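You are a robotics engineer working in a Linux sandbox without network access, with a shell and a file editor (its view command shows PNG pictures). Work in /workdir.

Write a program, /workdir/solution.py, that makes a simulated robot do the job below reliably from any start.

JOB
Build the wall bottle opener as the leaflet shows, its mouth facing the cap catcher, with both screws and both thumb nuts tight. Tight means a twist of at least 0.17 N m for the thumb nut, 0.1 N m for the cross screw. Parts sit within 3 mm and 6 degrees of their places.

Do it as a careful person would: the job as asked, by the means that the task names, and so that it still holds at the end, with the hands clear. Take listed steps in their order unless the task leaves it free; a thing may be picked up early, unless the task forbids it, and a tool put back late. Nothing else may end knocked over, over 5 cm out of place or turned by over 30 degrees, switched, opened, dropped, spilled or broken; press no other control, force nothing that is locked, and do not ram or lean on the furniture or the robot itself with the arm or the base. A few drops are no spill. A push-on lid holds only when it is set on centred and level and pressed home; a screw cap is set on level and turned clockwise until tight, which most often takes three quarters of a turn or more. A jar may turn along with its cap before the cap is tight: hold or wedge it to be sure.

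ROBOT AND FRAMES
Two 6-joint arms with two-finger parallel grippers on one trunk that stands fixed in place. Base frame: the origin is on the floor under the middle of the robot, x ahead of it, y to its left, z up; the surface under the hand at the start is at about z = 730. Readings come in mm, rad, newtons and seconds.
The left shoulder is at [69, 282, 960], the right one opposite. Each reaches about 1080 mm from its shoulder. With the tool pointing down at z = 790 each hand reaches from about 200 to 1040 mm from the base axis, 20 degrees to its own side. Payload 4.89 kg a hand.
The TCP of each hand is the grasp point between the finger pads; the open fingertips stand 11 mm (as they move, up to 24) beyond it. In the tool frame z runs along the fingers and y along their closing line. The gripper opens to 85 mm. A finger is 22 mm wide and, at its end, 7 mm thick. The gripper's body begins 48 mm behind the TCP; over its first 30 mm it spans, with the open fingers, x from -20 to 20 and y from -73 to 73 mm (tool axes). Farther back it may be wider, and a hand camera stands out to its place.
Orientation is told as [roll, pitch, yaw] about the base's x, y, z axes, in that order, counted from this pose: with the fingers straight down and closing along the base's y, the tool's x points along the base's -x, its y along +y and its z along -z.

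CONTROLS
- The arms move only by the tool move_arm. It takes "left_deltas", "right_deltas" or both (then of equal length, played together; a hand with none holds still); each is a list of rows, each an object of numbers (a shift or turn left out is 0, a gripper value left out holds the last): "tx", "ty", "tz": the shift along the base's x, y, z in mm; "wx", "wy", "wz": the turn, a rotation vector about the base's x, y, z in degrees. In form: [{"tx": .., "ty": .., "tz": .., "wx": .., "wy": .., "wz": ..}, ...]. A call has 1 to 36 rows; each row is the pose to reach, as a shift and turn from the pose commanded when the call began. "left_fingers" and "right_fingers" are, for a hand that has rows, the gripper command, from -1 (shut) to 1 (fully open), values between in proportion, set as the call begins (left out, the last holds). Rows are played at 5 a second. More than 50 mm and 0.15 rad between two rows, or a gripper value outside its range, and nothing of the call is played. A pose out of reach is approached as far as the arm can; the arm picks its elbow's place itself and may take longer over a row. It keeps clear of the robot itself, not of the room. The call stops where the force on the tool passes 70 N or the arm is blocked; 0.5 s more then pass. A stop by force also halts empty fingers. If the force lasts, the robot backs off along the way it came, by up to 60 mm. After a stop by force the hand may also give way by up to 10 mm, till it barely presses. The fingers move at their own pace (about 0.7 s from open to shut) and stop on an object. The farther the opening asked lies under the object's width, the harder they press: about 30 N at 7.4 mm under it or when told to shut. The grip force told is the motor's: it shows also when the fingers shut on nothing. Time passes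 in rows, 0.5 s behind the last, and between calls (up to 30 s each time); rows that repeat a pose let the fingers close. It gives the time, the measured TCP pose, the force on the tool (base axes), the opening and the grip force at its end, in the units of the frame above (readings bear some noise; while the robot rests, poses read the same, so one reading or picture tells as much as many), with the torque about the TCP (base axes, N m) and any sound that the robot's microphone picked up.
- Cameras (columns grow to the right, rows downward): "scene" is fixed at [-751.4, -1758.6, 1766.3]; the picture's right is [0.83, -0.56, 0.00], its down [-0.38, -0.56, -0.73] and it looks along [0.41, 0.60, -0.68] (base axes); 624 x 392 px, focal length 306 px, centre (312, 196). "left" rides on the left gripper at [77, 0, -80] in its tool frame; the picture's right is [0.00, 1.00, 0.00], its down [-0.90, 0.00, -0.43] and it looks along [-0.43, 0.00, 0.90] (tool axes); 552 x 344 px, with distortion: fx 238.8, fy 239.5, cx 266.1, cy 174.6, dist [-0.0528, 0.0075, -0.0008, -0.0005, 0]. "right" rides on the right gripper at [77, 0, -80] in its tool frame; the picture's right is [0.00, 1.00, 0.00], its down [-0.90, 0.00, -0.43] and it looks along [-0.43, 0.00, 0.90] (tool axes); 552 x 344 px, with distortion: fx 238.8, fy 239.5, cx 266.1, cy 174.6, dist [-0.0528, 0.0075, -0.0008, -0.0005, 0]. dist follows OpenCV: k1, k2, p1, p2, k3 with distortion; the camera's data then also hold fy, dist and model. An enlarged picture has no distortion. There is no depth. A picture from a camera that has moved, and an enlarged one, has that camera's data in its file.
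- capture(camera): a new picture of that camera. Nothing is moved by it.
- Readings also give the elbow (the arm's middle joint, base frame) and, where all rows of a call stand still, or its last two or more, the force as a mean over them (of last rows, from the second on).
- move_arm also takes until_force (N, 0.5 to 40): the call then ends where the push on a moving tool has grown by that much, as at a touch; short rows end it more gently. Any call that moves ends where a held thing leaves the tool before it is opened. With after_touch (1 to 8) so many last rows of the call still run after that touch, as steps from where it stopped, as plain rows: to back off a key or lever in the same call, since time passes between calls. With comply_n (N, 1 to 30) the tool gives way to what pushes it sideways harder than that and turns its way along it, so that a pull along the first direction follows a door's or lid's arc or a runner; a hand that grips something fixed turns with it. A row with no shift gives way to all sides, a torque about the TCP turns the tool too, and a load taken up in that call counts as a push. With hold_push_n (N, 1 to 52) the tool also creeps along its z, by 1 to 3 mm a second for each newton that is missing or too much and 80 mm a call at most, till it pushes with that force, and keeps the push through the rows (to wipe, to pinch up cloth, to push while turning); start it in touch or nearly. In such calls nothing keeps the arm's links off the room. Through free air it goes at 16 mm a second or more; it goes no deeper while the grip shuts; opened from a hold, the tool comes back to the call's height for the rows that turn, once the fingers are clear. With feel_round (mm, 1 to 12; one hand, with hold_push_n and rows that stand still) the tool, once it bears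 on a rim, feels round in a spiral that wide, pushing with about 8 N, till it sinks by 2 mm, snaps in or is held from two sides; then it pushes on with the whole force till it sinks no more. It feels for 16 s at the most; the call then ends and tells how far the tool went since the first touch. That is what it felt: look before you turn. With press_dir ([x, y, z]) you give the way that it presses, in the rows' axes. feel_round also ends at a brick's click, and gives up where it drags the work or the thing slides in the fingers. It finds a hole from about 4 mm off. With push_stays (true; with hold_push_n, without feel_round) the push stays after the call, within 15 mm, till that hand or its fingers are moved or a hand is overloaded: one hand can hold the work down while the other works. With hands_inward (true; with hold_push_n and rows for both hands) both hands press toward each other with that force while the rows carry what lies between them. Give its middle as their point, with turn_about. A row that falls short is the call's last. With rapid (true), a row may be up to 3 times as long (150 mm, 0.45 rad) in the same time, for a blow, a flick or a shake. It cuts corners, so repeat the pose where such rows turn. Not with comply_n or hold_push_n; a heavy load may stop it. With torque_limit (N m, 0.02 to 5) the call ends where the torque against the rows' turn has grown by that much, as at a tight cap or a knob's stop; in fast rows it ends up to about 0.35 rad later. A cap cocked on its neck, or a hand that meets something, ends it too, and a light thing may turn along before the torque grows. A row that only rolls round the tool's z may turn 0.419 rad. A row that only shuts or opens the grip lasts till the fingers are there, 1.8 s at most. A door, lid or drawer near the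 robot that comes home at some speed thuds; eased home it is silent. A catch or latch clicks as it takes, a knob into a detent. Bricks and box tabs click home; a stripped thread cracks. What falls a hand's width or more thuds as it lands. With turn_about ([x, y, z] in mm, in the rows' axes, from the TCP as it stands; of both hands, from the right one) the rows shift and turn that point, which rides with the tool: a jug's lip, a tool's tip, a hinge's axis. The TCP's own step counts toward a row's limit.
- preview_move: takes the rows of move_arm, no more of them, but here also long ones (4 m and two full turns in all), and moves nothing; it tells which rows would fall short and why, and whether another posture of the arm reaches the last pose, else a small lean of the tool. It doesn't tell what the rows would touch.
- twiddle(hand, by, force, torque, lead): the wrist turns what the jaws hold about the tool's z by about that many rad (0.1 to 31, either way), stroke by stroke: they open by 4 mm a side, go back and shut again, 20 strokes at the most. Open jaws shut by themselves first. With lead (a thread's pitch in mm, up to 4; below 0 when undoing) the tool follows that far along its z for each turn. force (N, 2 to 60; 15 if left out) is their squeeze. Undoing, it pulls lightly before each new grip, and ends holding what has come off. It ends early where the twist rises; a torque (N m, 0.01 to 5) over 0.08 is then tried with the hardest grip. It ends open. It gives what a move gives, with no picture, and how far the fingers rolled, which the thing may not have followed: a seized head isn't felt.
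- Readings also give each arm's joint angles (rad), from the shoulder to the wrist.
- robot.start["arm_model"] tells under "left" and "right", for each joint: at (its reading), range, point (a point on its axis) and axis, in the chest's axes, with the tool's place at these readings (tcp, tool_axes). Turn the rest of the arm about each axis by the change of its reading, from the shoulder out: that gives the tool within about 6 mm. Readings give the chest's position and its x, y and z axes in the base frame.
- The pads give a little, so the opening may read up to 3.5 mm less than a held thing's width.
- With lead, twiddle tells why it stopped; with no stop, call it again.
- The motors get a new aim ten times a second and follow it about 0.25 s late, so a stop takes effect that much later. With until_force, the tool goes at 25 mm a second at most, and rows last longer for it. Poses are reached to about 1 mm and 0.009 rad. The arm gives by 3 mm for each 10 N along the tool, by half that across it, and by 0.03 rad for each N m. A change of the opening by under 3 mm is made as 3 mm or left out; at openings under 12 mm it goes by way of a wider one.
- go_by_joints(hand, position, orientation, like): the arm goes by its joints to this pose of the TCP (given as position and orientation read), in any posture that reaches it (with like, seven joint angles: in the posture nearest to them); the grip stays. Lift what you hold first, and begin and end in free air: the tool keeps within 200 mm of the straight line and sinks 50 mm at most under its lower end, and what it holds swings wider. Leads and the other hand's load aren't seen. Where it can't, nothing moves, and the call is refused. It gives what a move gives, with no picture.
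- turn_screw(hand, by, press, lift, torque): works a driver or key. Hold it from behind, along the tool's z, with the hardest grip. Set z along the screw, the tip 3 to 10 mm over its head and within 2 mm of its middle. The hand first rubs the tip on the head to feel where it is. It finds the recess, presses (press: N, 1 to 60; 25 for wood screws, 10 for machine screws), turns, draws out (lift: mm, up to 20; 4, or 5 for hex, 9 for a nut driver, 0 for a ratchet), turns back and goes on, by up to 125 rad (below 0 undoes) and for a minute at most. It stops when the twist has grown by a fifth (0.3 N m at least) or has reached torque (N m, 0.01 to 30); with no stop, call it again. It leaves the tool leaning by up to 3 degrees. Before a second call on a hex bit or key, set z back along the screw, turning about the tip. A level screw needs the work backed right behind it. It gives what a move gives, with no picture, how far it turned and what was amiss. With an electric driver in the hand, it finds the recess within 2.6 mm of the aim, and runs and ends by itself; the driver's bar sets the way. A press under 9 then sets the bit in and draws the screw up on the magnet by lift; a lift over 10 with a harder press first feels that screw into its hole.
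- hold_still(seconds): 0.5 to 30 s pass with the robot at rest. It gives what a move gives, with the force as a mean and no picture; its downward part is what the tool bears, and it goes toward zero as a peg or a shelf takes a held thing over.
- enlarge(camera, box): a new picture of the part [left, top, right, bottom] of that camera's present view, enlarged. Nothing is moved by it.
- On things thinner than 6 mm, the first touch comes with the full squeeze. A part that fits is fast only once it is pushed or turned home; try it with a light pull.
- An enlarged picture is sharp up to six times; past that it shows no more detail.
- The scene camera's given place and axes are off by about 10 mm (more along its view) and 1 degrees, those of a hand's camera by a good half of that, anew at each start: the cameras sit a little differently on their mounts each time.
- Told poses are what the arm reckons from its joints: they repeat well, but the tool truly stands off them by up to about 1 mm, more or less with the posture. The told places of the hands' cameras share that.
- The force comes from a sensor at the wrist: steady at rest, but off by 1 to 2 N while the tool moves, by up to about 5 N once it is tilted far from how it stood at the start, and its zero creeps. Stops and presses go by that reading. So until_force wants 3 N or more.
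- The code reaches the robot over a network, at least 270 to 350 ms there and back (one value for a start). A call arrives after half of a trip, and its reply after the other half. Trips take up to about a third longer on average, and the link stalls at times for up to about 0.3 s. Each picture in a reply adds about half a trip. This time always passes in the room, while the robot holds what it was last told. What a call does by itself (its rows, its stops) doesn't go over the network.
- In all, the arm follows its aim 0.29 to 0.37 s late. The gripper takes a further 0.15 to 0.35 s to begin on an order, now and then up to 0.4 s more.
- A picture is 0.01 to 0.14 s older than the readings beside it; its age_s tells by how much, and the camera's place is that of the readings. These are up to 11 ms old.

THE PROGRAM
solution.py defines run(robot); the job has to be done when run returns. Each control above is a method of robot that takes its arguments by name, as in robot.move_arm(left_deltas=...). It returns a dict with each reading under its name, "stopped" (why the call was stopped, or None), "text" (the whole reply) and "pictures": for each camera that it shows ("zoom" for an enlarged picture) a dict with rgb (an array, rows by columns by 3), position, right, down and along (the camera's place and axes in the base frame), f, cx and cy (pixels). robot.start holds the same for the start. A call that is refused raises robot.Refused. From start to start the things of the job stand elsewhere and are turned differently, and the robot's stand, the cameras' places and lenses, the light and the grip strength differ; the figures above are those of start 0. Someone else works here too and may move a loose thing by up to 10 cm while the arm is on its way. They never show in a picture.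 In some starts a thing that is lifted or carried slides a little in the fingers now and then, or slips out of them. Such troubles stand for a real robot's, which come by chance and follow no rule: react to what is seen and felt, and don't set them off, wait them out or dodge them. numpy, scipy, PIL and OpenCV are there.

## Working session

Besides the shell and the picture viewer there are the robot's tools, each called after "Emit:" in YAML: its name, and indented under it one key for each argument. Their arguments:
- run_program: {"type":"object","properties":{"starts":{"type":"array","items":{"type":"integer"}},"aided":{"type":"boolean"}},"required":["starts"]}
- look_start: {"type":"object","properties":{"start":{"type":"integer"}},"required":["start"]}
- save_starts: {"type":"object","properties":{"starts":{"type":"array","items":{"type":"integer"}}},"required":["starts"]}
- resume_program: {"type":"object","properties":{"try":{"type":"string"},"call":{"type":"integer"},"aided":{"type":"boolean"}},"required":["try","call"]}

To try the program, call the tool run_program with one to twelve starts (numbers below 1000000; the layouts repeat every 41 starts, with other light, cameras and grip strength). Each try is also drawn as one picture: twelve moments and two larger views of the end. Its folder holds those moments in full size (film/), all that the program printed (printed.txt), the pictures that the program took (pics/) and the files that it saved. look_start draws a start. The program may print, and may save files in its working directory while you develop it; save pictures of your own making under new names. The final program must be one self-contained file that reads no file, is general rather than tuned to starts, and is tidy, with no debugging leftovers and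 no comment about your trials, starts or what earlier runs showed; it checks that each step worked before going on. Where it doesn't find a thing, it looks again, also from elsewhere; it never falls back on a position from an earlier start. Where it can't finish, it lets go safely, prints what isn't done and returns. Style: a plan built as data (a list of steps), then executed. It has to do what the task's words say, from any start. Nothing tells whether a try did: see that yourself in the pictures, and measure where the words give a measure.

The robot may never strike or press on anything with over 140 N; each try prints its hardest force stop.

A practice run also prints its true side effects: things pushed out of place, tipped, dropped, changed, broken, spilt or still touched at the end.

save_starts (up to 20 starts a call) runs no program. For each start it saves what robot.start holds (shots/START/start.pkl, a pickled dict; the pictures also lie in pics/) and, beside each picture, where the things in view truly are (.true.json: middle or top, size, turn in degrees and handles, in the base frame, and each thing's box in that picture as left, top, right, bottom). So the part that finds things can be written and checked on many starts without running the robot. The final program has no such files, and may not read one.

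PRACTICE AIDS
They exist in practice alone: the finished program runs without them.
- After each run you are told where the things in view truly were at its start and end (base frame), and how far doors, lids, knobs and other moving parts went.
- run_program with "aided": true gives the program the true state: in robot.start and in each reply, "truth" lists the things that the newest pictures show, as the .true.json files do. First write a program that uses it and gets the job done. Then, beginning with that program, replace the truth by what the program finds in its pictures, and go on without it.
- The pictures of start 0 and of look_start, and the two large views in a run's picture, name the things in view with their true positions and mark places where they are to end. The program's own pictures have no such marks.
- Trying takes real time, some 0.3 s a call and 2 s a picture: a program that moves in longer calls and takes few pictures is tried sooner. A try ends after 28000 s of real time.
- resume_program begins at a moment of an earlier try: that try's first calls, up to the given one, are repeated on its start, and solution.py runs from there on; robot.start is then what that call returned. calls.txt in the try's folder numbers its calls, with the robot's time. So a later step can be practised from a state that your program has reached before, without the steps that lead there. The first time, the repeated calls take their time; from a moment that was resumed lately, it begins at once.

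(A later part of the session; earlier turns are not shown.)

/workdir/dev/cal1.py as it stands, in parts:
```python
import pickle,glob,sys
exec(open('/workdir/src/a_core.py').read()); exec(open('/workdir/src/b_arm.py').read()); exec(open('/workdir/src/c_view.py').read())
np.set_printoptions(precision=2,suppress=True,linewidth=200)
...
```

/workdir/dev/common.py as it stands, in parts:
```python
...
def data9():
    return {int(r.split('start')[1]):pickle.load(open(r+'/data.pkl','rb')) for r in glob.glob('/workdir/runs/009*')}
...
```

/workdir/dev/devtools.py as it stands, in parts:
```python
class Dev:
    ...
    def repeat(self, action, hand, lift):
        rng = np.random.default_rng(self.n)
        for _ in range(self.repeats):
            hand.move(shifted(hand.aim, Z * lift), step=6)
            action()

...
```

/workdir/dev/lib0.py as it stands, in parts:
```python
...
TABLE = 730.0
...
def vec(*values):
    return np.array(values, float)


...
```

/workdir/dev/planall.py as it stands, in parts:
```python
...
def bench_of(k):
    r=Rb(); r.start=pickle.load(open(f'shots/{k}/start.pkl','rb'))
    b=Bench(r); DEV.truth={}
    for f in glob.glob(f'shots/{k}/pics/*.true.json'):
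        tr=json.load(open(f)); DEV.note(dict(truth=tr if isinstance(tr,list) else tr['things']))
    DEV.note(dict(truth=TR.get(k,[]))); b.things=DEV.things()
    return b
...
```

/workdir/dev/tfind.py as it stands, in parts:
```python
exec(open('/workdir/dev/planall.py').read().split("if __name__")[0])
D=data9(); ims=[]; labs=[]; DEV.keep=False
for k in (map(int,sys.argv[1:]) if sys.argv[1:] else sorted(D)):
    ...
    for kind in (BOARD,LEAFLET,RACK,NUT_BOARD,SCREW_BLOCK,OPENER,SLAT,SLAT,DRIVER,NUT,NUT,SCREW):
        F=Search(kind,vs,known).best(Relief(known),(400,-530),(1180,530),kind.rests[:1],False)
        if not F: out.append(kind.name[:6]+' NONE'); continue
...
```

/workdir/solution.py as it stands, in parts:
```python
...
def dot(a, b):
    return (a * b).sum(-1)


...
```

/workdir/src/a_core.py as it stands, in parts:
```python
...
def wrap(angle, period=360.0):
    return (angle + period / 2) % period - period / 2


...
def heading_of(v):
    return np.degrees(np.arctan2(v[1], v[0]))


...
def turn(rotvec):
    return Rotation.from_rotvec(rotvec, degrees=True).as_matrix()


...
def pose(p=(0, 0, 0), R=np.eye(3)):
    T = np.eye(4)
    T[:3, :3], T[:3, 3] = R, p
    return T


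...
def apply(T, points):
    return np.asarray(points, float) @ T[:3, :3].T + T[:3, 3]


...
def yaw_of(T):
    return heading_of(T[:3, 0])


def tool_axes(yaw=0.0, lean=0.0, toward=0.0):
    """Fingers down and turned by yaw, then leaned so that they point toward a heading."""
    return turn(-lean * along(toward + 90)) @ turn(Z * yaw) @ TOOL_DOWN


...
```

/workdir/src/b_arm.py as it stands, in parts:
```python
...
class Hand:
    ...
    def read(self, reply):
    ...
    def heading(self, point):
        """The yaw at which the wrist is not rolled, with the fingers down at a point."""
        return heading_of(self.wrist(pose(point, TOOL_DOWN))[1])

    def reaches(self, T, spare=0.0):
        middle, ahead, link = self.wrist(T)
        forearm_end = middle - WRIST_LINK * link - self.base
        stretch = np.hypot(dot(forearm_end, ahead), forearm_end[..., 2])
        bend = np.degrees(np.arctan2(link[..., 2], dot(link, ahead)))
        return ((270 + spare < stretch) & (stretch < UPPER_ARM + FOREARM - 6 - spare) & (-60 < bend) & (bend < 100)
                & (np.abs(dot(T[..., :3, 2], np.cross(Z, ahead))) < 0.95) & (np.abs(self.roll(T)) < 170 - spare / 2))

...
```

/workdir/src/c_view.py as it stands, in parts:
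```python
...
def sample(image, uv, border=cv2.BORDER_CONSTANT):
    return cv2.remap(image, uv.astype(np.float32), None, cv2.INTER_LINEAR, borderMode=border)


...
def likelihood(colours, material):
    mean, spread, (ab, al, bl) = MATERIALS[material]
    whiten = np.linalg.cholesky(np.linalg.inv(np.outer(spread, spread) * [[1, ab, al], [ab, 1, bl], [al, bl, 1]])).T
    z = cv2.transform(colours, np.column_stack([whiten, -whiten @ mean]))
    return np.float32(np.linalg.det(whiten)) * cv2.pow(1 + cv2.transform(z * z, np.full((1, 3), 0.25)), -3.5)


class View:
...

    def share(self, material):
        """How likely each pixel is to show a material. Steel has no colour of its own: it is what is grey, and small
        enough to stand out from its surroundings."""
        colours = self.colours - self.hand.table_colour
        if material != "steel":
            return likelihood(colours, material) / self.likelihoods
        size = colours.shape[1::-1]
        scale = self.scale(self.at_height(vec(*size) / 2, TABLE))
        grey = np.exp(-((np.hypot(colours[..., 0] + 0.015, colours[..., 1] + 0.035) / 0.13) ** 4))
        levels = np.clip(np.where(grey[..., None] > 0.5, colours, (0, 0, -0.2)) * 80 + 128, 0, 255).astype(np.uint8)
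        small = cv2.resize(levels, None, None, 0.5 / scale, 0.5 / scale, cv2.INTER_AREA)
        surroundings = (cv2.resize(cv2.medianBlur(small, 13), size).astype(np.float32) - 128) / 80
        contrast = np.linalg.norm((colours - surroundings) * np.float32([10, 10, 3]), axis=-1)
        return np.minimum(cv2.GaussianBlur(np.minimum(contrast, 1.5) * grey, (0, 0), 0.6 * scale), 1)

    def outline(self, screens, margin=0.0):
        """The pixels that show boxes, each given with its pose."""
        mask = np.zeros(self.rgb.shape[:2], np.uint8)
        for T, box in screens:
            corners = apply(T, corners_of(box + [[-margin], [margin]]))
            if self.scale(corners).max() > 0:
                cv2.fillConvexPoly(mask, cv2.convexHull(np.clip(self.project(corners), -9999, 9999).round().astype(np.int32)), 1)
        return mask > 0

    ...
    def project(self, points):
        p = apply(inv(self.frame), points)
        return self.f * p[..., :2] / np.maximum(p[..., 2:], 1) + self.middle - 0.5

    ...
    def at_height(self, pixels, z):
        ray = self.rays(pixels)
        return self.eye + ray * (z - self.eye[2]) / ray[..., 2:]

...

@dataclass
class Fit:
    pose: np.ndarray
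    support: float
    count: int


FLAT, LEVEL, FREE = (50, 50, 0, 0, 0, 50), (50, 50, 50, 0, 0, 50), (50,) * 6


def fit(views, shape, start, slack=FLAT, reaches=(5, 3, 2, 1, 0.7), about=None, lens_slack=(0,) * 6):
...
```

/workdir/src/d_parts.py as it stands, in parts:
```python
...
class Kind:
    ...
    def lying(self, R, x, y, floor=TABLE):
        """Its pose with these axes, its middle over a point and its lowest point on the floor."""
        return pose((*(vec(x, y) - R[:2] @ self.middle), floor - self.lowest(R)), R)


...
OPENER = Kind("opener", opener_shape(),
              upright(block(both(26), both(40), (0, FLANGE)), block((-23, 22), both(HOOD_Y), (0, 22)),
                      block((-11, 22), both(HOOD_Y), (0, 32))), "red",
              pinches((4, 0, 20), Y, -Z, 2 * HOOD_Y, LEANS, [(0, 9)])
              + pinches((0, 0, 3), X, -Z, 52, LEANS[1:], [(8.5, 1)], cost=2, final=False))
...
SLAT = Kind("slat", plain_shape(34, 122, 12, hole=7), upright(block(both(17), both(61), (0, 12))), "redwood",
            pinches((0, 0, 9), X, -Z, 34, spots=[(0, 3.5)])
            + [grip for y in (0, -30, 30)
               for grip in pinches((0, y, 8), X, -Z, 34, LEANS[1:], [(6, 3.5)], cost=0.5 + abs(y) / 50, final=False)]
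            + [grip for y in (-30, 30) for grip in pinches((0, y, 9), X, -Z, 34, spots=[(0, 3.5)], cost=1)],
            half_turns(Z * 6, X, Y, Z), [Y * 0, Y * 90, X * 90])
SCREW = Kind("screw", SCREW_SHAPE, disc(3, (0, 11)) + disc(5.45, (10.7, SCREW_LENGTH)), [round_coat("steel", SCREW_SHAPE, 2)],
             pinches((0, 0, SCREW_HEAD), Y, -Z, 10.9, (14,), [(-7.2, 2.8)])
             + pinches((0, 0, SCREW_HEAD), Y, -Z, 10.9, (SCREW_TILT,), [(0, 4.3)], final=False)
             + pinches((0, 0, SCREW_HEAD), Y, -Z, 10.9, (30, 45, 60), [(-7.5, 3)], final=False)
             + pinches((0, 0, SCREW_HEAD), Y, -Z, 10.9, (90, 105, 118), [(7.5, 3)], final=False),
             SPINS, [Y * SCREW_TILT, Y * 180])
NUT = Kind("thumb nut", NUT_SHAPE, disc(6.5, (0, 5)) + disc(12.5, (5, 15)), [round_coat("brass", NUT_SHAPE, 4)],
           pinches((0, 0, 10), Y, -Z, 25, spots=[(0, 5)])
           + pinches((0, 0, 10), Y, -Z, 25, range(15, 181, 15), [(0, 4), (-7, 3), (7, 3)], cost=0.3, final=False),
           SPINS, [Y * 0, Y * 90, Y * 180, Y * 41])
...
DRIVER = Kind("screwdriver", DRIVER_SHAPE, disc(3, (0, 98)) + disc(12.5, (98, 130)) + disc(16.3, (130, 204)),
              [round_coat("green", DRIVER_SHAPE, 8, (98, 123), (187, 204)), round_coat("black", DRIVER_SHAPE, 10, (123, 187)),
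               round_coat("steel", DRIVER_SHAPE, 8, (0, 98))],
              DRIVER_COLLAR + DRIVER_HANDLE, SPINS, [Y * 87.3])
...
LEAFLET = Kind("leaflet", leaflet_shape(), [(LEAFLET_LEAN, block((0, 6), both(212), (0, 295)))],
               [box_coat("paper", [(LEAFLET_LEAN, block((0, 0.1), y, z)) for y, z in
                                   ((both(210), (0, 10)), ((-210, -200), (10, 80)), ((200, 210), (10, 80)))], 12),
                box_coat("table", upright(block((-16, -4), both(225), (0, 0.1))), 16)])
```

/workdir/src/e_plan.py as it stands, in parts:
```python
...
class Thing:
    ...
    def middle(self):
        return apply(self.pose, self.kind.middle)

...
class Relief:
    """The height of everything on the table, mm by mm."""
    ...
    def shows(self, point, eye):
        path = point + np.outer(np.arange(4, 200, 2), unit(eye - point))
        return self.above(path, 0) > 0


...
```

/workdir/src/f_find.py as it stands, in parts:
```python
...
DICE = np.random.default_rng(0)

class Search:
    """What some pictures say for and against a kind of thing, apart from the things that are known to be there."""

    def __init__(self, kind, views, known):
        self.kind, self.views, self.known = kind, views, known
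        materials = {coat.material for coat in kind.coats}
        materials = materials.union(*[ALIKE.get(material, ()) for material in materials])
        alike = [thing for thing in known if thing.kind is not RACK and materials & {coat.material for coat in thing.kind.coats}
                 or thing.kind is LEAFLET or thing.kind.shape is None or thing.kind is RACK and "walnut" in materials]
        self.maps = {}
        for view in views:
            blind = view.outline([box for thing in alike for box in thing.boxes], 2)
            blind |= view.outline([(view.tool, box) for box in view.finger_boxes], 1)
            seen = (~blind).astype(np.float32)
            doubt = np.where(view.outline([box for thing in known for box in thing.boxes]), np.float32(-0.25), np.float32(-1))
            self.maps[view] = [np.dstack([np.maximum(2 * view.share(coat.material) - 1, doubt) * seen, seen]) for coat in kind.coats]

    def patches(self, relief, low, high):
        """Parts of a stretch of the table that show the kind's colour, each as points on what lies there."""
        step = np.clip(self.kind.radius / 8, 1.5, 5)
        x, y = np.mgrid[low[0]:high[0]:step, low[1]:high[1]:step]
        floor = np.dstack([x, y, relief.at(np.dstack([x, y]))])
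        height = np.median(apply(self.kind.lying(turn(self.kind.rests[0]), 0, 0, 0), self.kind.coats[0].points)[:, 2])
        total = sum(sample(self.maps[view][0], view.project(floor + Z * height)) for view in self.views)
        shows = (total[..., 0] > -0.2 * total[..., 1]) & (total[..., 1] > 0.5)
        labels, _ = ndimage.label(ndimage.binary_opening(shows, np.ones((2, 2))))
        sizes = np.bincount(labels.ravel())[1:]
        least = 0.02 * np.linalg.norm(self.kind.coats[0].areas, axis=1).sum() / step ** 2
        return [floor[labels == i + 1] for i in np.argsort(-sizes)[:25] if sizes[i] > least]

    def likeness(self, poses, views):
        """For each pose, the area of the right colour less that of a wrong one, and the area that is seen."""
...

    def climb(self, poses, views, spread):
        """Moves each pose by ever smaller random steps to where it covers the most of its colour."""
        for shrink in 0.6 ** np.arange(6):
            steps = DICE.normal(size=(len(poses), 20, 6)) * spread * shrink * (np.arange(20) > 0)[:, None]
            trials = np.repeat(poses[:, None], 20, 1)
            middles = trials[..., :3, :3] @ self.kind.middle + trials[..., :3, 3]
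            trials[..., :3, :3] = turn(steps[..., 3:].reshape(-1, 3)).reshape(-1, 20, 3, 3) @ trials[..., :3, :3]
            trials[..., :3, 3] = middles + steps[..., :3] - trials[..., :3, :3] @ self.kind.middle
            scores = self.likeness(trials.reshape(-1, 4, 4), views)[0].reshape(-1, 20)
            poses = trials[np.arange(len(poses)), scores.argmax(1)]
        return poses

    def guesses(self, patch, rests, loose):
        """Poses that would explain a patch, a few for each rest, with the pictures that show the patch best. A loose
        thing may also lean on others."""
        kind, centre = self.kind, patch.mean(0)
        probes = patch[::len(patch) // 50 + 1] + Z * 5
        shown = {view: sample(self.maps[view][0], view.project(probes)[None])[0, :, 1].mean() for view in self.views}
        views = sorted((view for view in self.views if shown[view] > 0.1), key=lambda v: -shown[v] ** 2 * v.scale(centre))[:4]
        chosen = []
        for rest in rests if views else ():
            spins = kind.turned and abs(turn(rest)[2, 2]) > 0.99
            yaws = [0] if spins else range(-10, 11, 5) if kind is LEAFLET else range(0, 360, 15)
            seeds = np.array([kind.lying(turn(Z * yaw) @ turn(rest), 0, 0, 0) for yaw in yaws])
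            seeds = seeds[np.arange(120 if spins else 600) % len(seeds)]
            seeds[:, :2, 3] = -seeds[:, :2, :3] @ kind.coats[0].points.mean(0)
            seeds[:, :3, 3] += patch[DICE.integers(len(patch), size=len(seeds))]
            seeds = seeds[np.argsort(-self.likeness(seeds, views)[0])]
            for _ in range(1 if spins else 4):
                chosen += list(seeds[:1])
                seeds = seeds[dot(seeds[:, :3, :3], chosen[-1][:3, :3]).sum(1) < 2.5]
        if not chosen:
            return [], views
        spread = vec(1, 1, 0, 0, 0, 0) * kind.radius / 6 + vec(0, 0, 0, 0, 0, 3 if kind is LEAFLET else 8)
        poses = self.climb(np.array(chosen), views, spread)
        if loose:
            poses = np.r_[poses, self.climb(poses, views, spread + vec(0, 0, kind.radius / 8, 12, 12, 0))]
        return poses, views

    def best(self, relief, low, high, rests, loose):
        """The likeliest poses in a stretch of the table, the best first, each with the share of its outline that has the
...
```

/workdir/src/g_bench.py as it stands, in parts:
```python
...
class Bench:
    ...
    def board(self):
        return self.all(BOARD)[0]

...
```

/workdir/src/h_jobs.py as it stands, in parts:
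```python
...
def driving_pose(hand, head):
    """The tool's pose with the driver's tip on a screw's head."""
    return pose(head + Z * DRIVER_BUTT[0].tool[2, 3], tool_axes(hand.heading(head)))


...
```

View /workdir/pics/a.png

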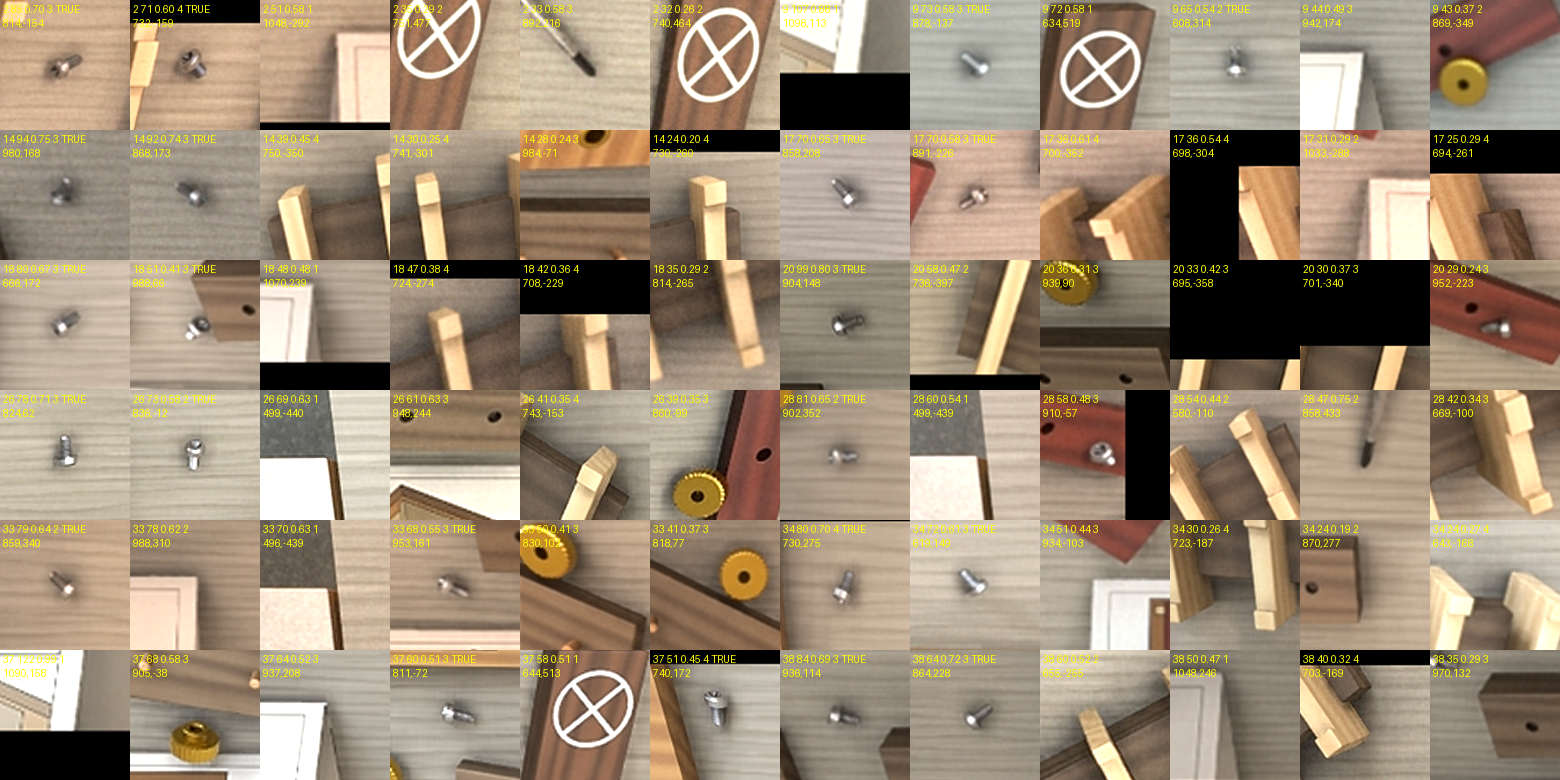

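```bash
cd /workdir; python3 - <<'E'
s=open('src/c_view.py').read()
old=s[s.index("    def share(self, material):"):s.index("    def outline(self")]
new='''    def share(self, material, covered):
        """How likely each pixel is to show a material. Steel has no colour of its own: where known things cover the table
        it is what is grey, and elsewhere what is grey, stands out from its surroundings and glitters."""
        colours = self.colours - self.hand.table_colour
        if material != "steel":
            return likelihood(colours, material) / self.likelihoods
        size, tint = colours.shape[1::-1], np.hypot(colours[..., 0] + 0.015, colours[..., 1] + 0.035)
        scale = self.scale(self.at_height(vec(*size) / 2, TABLE))
        grey = np.exp(-(tint / 0.13) ** 4)
        levels = np.clip(np.where(grey[..., None] > 0.5, colours, (0, 0, -0.2)) * 80 + 128, 0, 255).astype(np.uint8)
        small = cv2.resize(levels, None, None, 0.5 / scale, 0.5 / scale, cv2.INTER_AREA)
        surroundings = (cv2.resize(cv2.medianBlur(small, 13), size).astype(np.float32) - 128) / 80
        contrast = np.minimum(np.linalg.norm((colours - surroundings) * np.float32([10, 10, 3]), axis=-1), 1.5) * grey
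        dy, dx = np.array(np.gradient(colours[..., 2])) * scale * cv2.erode(grey, np.ones((3, 3)))
        xx, xy, yy = (cv2.GaussianBlur(product, (0, 0), 3 * scale) for product in (dx * dx, dx * dy, dy * dy))
        glitter = np.clip((xx + yy - np.hypot(xx - yy, 2 * xy)) / GL ** 2, 0, 1)
        on_things = np.exp(-(tint / np.maximum(0.55 * cv2.GaussianBlur(tint, (0, 0), 8 * scale), 0.05)) ** 4)
        return np.minimum(cv2.GaussianBlur(np.maximum(contrast * glitter, covered * on_things), (0, 0), 0.6 * scale), 1)

'''
s=s.replace(old,new)
open('src/c_view.py','w').write(s)
s=open('src/f_find.py').read()
old=s[s.index("            doubt = np.where"):s.index("    def patches")]
new='''            boxes = [box for thing in known for box in thing.boxes]
            doubt, covered = np.where(view.outline(boxes), np.float32(-0.25), np.float32(-1)), view.outline(boxes, -2)
            self.maps[view] = [np.dstack([np.maximum(2 * view.share(coat.material, covered) - 1, doubt) * seen, seen])
                               for coat in kind.coats]

'''
s=s.replace(old,new)
old=s[s.index("    def climb"):]
new='''    def climb(self, poses, views, spread):
        """Moves each pose by ever smaller random steps to where it covers the most of its colour."""
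        for shrink in 0.75 ** np.arange(10):
            steps = DICE.normal(size=(len(poses), 16, 6)) * spread * shrink * (DICE.random((len(poses), 16, 6)) < 0.6)
            steps[:, 0] = 0
            trials = np.repeat(poses[:, None], 16, 1)
            middles = trials[..., :3, :3] @ self.kind.middle + trials[..., :3, 3]
            trials[..., :3, :3] = turn(steps[..., 3:].reshape(-1, 3)).reshape(-1, 16, 3, 3) @ trials[..., :3, :3]
            trials[..., :3, 3] = middles + steps[..., :3] - trials[..., :3, :3] @ self.kind.middle
            scores = self.likeness(trials.reshape(-1, 4, 4), views)[0].reshape(-1, 16)
            poses = trials[np.arange(len(poses)), scores.argmax(1)]
        return poses

    def seeds(self, patch, rest, views):
        """The best few of many poses in one rest that are strewn over a patch, each turned another way."""
        kind = self.kind
        yaws = [0] if kind.turned and abs(turn(rest)[2, 2]) > 0.99 else (-3, 0, 3) if kind is LEAFLET else range(0, 360, 15)
        poses = np.array([kind.lying(turn(Z * yaw) @ turn(rest), 0, 0, 0) for yaw in yaws])[np.arange(480) % len(yaws)]
        poses[:, :2, 3] = -poses[:, :2, :3] @ kind.coats[0].points.mean(0)
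        poses[:, :3, 3] += patch[DICE.integers(len(patch), size=len(poses))]
        poses, chosen = poses[np.argsort(-self.likeness(poses, views)[0])], []
        while len(poses) and len(chosen) < 3:
            chosen.append(poses[0])
            for twin in kind.twins[:1] if kind.turned else kind.twins:
                poses = poses[dot(poses[:, :3, :3], (chosen[-1] @ twin)[:3, :3]).sum(1) < 2.5]
        return chosen

    def guesses(self, relief, low, high, rests, loose):
        """For each patch in a stretch of the table, the poses that would explain it; the best come first. A loose thing
        may also lean on others."""
        found, radius = [], self.kind.radius
        spread = vec(radius / 5, radius / 5, 0, 0, 0, 2 if self.kind is LEAFLET else 10)
        for patch in self.patches(relief, low, high):
            probes, centre = patch[None, ::len(patch) // 50 + 1] + Z * 5, patch.mean(0)
            shown = {view: sample(self.maps[view][0], view.project(probes))[0, :, 1].mean() for view in self.views}
            views = sorted((view for view in shown if shown[view] > 0.1), key=lambda v: -shown[v] ** 2 * v.scale(centre))[:4]
            if views:
                poses = self.climb(np.array([T for rest in rests for T in self.seeds(patch, rest, views)]), views, spread)
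                if loose:
                    poses = np.r_[poses, self.climb(poses, views, spread + vec(0, 0, radius / 8, 12, 12, 0))]
                found.append(sorted((Guess(T, area, area / max(seen, 1), views)
                                     for T, area, seen in zip(poses, *self.likeness(poses, views))), key=lambda g: -g.area))
        return sorted(found, key=lambda guesses: -guesses[0].area)
'''
s=s.replace(old,new).replace("[:25] if","[:12] if")
s=s.replace('''class Search:''','''@dataclass
class Guess:
    """A pose, the net area in the right colour that it covers, what share of its outline that is, and where it shows."""
    pose: np.ndarray
    area: float
    fill: float
    views: list


class Search:''')
open('src/f_find.py','w').write(s)
s=open('dev/tfind.py').read()
s=s.replace("F=Search(kind,vs,known).best(Relief(known),(400,-530),(1180,530),kind.rests[:1],False)","G=Search(kind,vs,known).guesses(Relief(known),(400,-530),(1180,530),kind.rests[:1],False); F=[(g.area,g.pose,g.fill,g.views) for P in G for g in P]")
s=s.replace("F[:6]","F[:3]").replace("D=data9();","GL=float(os.environ.get('GL',0.05)); D=data9();")
open('dev/tfind.py','w').write(s)
E
python3 dev/tfind.py | grep -o '^[0-9]*\|[a-z]* !!![^|]*\| [0-9.]*$' | tr '\n' ' '
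```

```text
2 thu !!!e4 0.23 s0.52 7.9 9 scr !!!e5 0.71 s0.61  7.1 14 scr !!!e5 0.55 s0.50  6.5 17 scr !!!e5 0.67 s0.69  6.5 18 lea !!!e5 0.91 s0.66  7.3 20 lea !!!e5 0.74 s0.60 scr !!!e5 0.65 s0.62  6.9 26  6.5 28 scr !!!e5 0.56 s0.44  6.0 33 scr !!!e9 0.52 s0.35  7.0 34 bac !!!e4 0.78 s0.50  7.6 37 thu !!!e5 0.81 s0.43 6.6 38 lea !!!e6 0.55 s0.83  7.1 
```

View /workdir/pics/a.png

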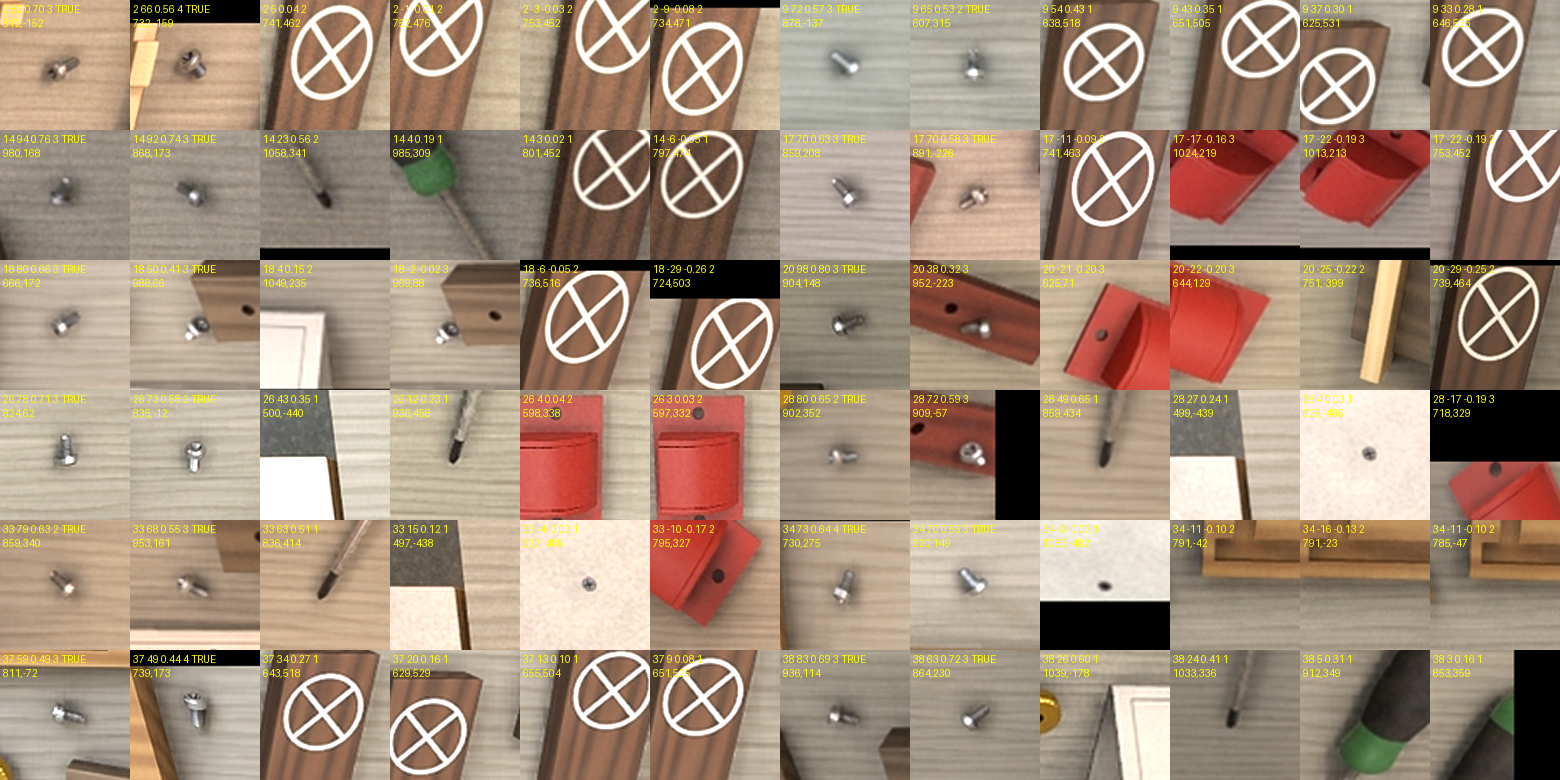

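```bash
cd /workdir; sed -i 's#/ GL \*\* 2, 0, 1)#/ 0.05 ** 2, 0, 1)#' src/c_view.py; cat dev/exp5.py; ls runs | tail -14; grep -h "left the tool\|SETBACK" runs/016*/log.txt runs/017*/log.txt | cut -c1-200; for r in runs/016* runs/017*; do if grep -q "left the tool" $r/log.txt; then echo $r; grep -B4 "left the tool" $r/log.txt | cut -c1-170; fi; done
```

```text
def trial(bench, hand, place, recess, mode, signs):
    def tilted(share, outward, height, tilts=recess.tilts):
        corner = vec(*(signs * recess.half), 0)
        R = turn(share * vec(-signs[1] * tilts[1], signs[0] * tilts[0], 0))
        return pose(corner + vec(*(outward * signs * np.sign(tilts)), height), R) @ pose(-corner)
    def tools(*poses):
        return [bench.board.pose @ place @ T @ inv(hand.load.held) for T in poses]
    t0 = DEV.t
    out = []
    if mode == 'A':
        sight(bench, hand, place, tilted(1, -1.8, recess.rim + 9))
        dipped = recess.rim - 2
        path = [tilted(1, -1.8, dipped + h) for h in (7, 4, 2, 0.5, 0, 0)]
        path += [tilted(1, s, dipped) for s in (-1, 0, 1, 2, 2)]
        path += [tilted(1 - s, 2, dipped - s * min(recess.rim / 3, 3)) for s in np.linspace(0.125, 1, 8)]
        path += [tilted(0, 2, 0), tilted(0, 1.5, -2), tilted(0, 1, -2), tilted(0, 0, -2), tilted(0, 0, -2)]
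        hand.play(tools(*path), pressing=True, until_force=25)
        out.append(height_over(bench, hand, place))
        if out[-1] > 1.5:
            hand.move(shifted(hand.pose, Z * 1.0)) if False else hand.play([shifted(hand.pose, Z * 1.0)], pressing=True)
    elif mode == 'B':
        aim_at(bench, hand, place, recess.rim)
    elif mode == 'C':
        tl = (0, 2.0)
        sight(bench, hand, place, tilted(1, -0.6, recess.rim + 9, tl))
        hand.settle(tools(tilted(1, -0.6, recess.rim + 4, tl))[0])
        for _ in range(2):
            hand.feel(-Z * (height_over(bench, hand, place) - recess.rim + 2.5), 4, step=3)
            out.append(height_over(bench, hand, place))
            if out[-1] < recess.rim + 0.3:
                break
            hand.wiggle(1.3, 0)
        hand.play([hand.pose @ hand.load.held @ inv(tilted(1, 0, 0, tl)) @ tilted(s, 1 - s, -0.7, tl) @ inv(hand.load.held) for s in (.66, .33, 0)], pressing=True)
    for width in (1.2, 1.8, 1.2, 2.4, None):
        if out and out[-1] < 1.5:
            break
        hand.feel(-Z * (height_over(bench, hand, place) + 3.5), 5, step=3)
        out.append(height_over(bench, hand, place))
        if out[-1] > 1.5 and width:
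            hand.wiggle(width, 0.8)
    DEV.log('TRIAL', hand.load.thing.kind.name, mode, signs, np.round(out, 1), 'OK' if out[-1] < 1.5 else 'FAIL', round(DEV.t - t0))
    hand.move(shifted(hand.pose, Z * (recess.rim + 9 - out[-1])), step=6)


def run(robot):
    b = Bench(robot)
    DEV.note(robot.start)
    L, R = b.hands
    b.things = DEV.things()
    b.park(L)
    R.move(pose((760, -200, 1060), tool_axes(0, 12)), step=45); R.look()
    b.things = DEV.things()
    b.calibrate(R)
    board = b.board
    b.things = [board] + [t for t in DEV.things() if t.kind is not BOARD]
    b.other = lambda h: L
    b.hands = [R]
    try:
        place, recess = flat(SIDE_X, -SIDE_Y, GROOVE_FLOOR, 90), Recess(6, (5, 52), (15, 2.5))
        hand = b.fetch(next_loose(b, SIDE), b.board.pose @ place)
        for k in range(15):
            trial(b, hand, flat(SIDE_X, SIDE_Y * (-1) ** (k // 3), GROOVE_FLOOR, 90), recess, 'BAC'[k % 3], vec(*recess.corners[k % 4]))
    except Setback as e:
        DEV.log('SETBACK', e)
014_start0
015_start0
016_start0
016_start1
016_start10
016_start3
016_start4
016_start5
016_start6
016_start7
017_start1
017_start12
017_start4
017_start6
[142s]   call left {} stopped in row 3 (left hand): the held thing left the tool; the commanded pose is now the measured one None None
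[142s] SETBACK the left hand fell short by 0 mm (stopped in row 3 (left hand): the held thing left the tool; the commanded pose is now the measured one)
[186s] SETBACK the side panel would not go in
[334s]   call right {} stopped in row 25 (right hand): the held thing left the tool; the commanded pose is now the measured one None None
[334s] SETBACK the right hand fell short by 4 mm (stopped in row 25 (right hand): the held thing left the tool; the commanded pose is now the measured one)
[181s] SETBACK the fingers missed the screw
[114s] SETBACK there is no way to take the screw
[318s] SETBACK the bottom panel would not go in
[87s]   call right {} stopped in row 12 (right hand): the held thing left the tool; the commanded pose is now the measured one None None
[87s] SETBACK the right hand fell short by 48 mm (stopped in row 12 (right hand): the held thing left the tool; the commanded pose is now the measured one)
runs/016_start0
[127s]   fit v021 screw support 0.63 410 at [757.89 319.84 733.01] moved [ 0.01 -0.01 -0.01] [ 0.06  0.02 -0.07]
[127s] leg screw left grip 3 stop at [514.82 165.18 732.39] lean 0.0 0.0
[132s]   fit v022 screw support 0.75 243 at [757.56 319.86 734.41] moved [-0.33  0.02 -0.01] [ 0.   -0.   -0.73]
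[140s] grasp screw left opening 10.8 of 10.9 force [-0.1  -0.18 -0.14]
[142s]   call left {} stopped in row 3 (left hand): the held thing left the tool; the commanded pose is now the measured one None None
[142s] SETBACK the left hand fell short by 0 mm (stopped in row 3 (left hand): the held thing left the tool; the commanded pose is now the measured one)
runs/016_start10
[317s]   fit v053 slat support 0.9 163 at [ 562.88 -400.01  735.8 ] moved [ 0.49  0.14 -0.2 ] [0.   0.   0.05]
[326s] grasp slat right opening 33.9 of 34 force [-0.15  0.21  0.54]
[327s]   fit v054 slat support 0.99 114 at [ 562.71 -399.99  760.52] moved [-0.05  0.06 -0.18] [-0.01  0.04 -0.11]
[327s]   fit v054 slat support 0.99 114 at [ 562.77 -400.01  760.4 ] moved [ 0.01  0.03 -0.3 ] [-0.03 -0.02 -0.12]
[334s]   call right {} stopped in row 25 (right hand): the held thing left the tool; the commanded pose is now the measured one None None
[334s] SETBACK the right hand fell short by 4 mm (stopped in row 25 (right hand): the held thing left the tool; the commanded pose is now the measured one)
runs/017_start6
[74s]   fit v014 backboard support 0.98 303 at [ 771.81 -102.12  770.86] moved [ 0.34 -1.48 -0.12] [0.   0.   0.06]
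[74s]   fit v015 side panel support 0.73 122 at [ 832.17 -187.17  788.85] moved [ 0.   -0.03  0.04] [-0.06 -0.03 -0.06]
[74s]   fit v015 side panel support 0.77 122 at [ 832.21 -187.45  789.45] moved [ 0.05 -0.32  0.63] [ 0.9   0.03 -0.04]
[81s] TRIAL side panel C [-1.  1.] [3.6 1.1] OK 9
[87s]   call right {} stopped in row 12 (right hand): the held thing left the tool; the commanded pose is now the measured one None None
[87s] SETBACK the right hand fell short by 48 mm (stopped in row 12 (right hand): the held thing left the tool; the commanded pose is now the measured one)
```

```bash
cd /workdir; grep -h "turn_screw\|twiddle\|nut at" runs/016*/log.txt | cut -c1-420 | head -32; ls runs/016_start1 | grep -v "^[fv][0-9]"; grep -h -A12 "turn_screw" runs/016_start1/calls.txt | head -8 | cut -c1-300
```

```text
[464s] nut at [-0.02 -0.01  5.63] force [-1.4 -0.1  0.4]
[529s] twiddle 3.23 37.4 None | fingers rolled: 18.326 strokes: 7
[593s] twiddle 2.13 37.4 None | fingers rolled: 15.708 strokes: 6
[617s] twiddle 2.04 37.1 'the twist at the wrist rose to the torque asked for' | fingers rolled: 0.454 strokes: 2 stopped: the twist at the wrist rose to the torque asked for
[652s] nut at [ 0.26 -0.4   5.58] force [-0.8  0.3  0.1]
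[718s] twiddle 3.28 37.1 None | fingers rolled: 18.326 strokes: 7
[790s] twiddle 1.28 36.4 'the twist at the wrist rose to the torque asked for' | fingers rolled: 14.748 strokes: 7 stopped: the twist at the wrist rose to the torque asked for
[354s] turn_screw 18.75 None | turned: 14.085
[418s] turn_screw 16.0 None | turned: 15.795
[455s] turn_screw 10.09 'the twist has grown' | turned: 4.136 stopped: the twist has grown
[525s] turn_screw 18.95 None | turned: 12.689
[587s] turn_screw 17.32 None | turned: 11.467
[650s] turn_screw 16.82 None | turned: 0.698
calls.txt
film
film.png
log.txt
pics
printed.txt
solution.py
```

```bash
cd /workdir; cat > /tmp/a.py <<'E'
exec(open('/workdir/dev/planall.py').read().split("if __name__")[0])
for k in range(41):
    b=bench_of(k); B=b.board.pose; out=[]
    def spare(h,T): return max([s for s in range(-60,61) if h.reaches(T,s)],default=-99)
    d=[min(spare(h,driving_pose(h,apply(B,(-75,y,50)))) for y in (-31,31)) for h in b.hands]
    n=[max(spare(h,pose(apply(B,(x,0,130)),tool_axes(h.heading(apply(B,(x,0,110)))))) for h in b.hands) for x in (66,118)]
    if max(d)<25 or min(n)<25: print(k,'driver spare',d,'nut spare',n,B[:2,3],yaw_of(B))
    for t in b.things:
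        if t.kind in (SLAT,NUT,SCREW,OPENER,DRIVER):
            h=min(b.hands,key=lambda h:np.linalg.norm((t.middle-h.base)[:2])); r=np.linalg.norm((t.middle-h.base)[:2])
            if r>985: print('   ',k,t.kind.name,t.middle[:2],round(r),'long axis vs radial',round(wrap(heading_of(t.pose[:3,1 if t.kind in(SLAT,OPENER) else 2])-heading_of(t.middle-h.base),180)))
E
python3 /tmp/a.py
```

```text
2 driver spare [-20, 22] nut spare [60, 60] [742. -43.] -178.0
    2 thumb nut [986. -33.] 1004 long axis vs radial -23
14 driver spare [-99, -11] nut spare [60, 60] [806. -97.] -177.0
    14 thumb nut [1038. -183.] 1006 long axis vs radial -14
17 driver spare [3, -26] nut spare [60, 60] [817. -43.] -91.0
    18 screw [988.  65.] 993 long axis vs radial -71
    26 slat [1080. -166.] 1051 long axis vs radial 60
    29 slat [1091. -255.] 1044 long axis vs radial 20
    38 thumb nut [1030. -217.] 991 long axis vs radial -12
```

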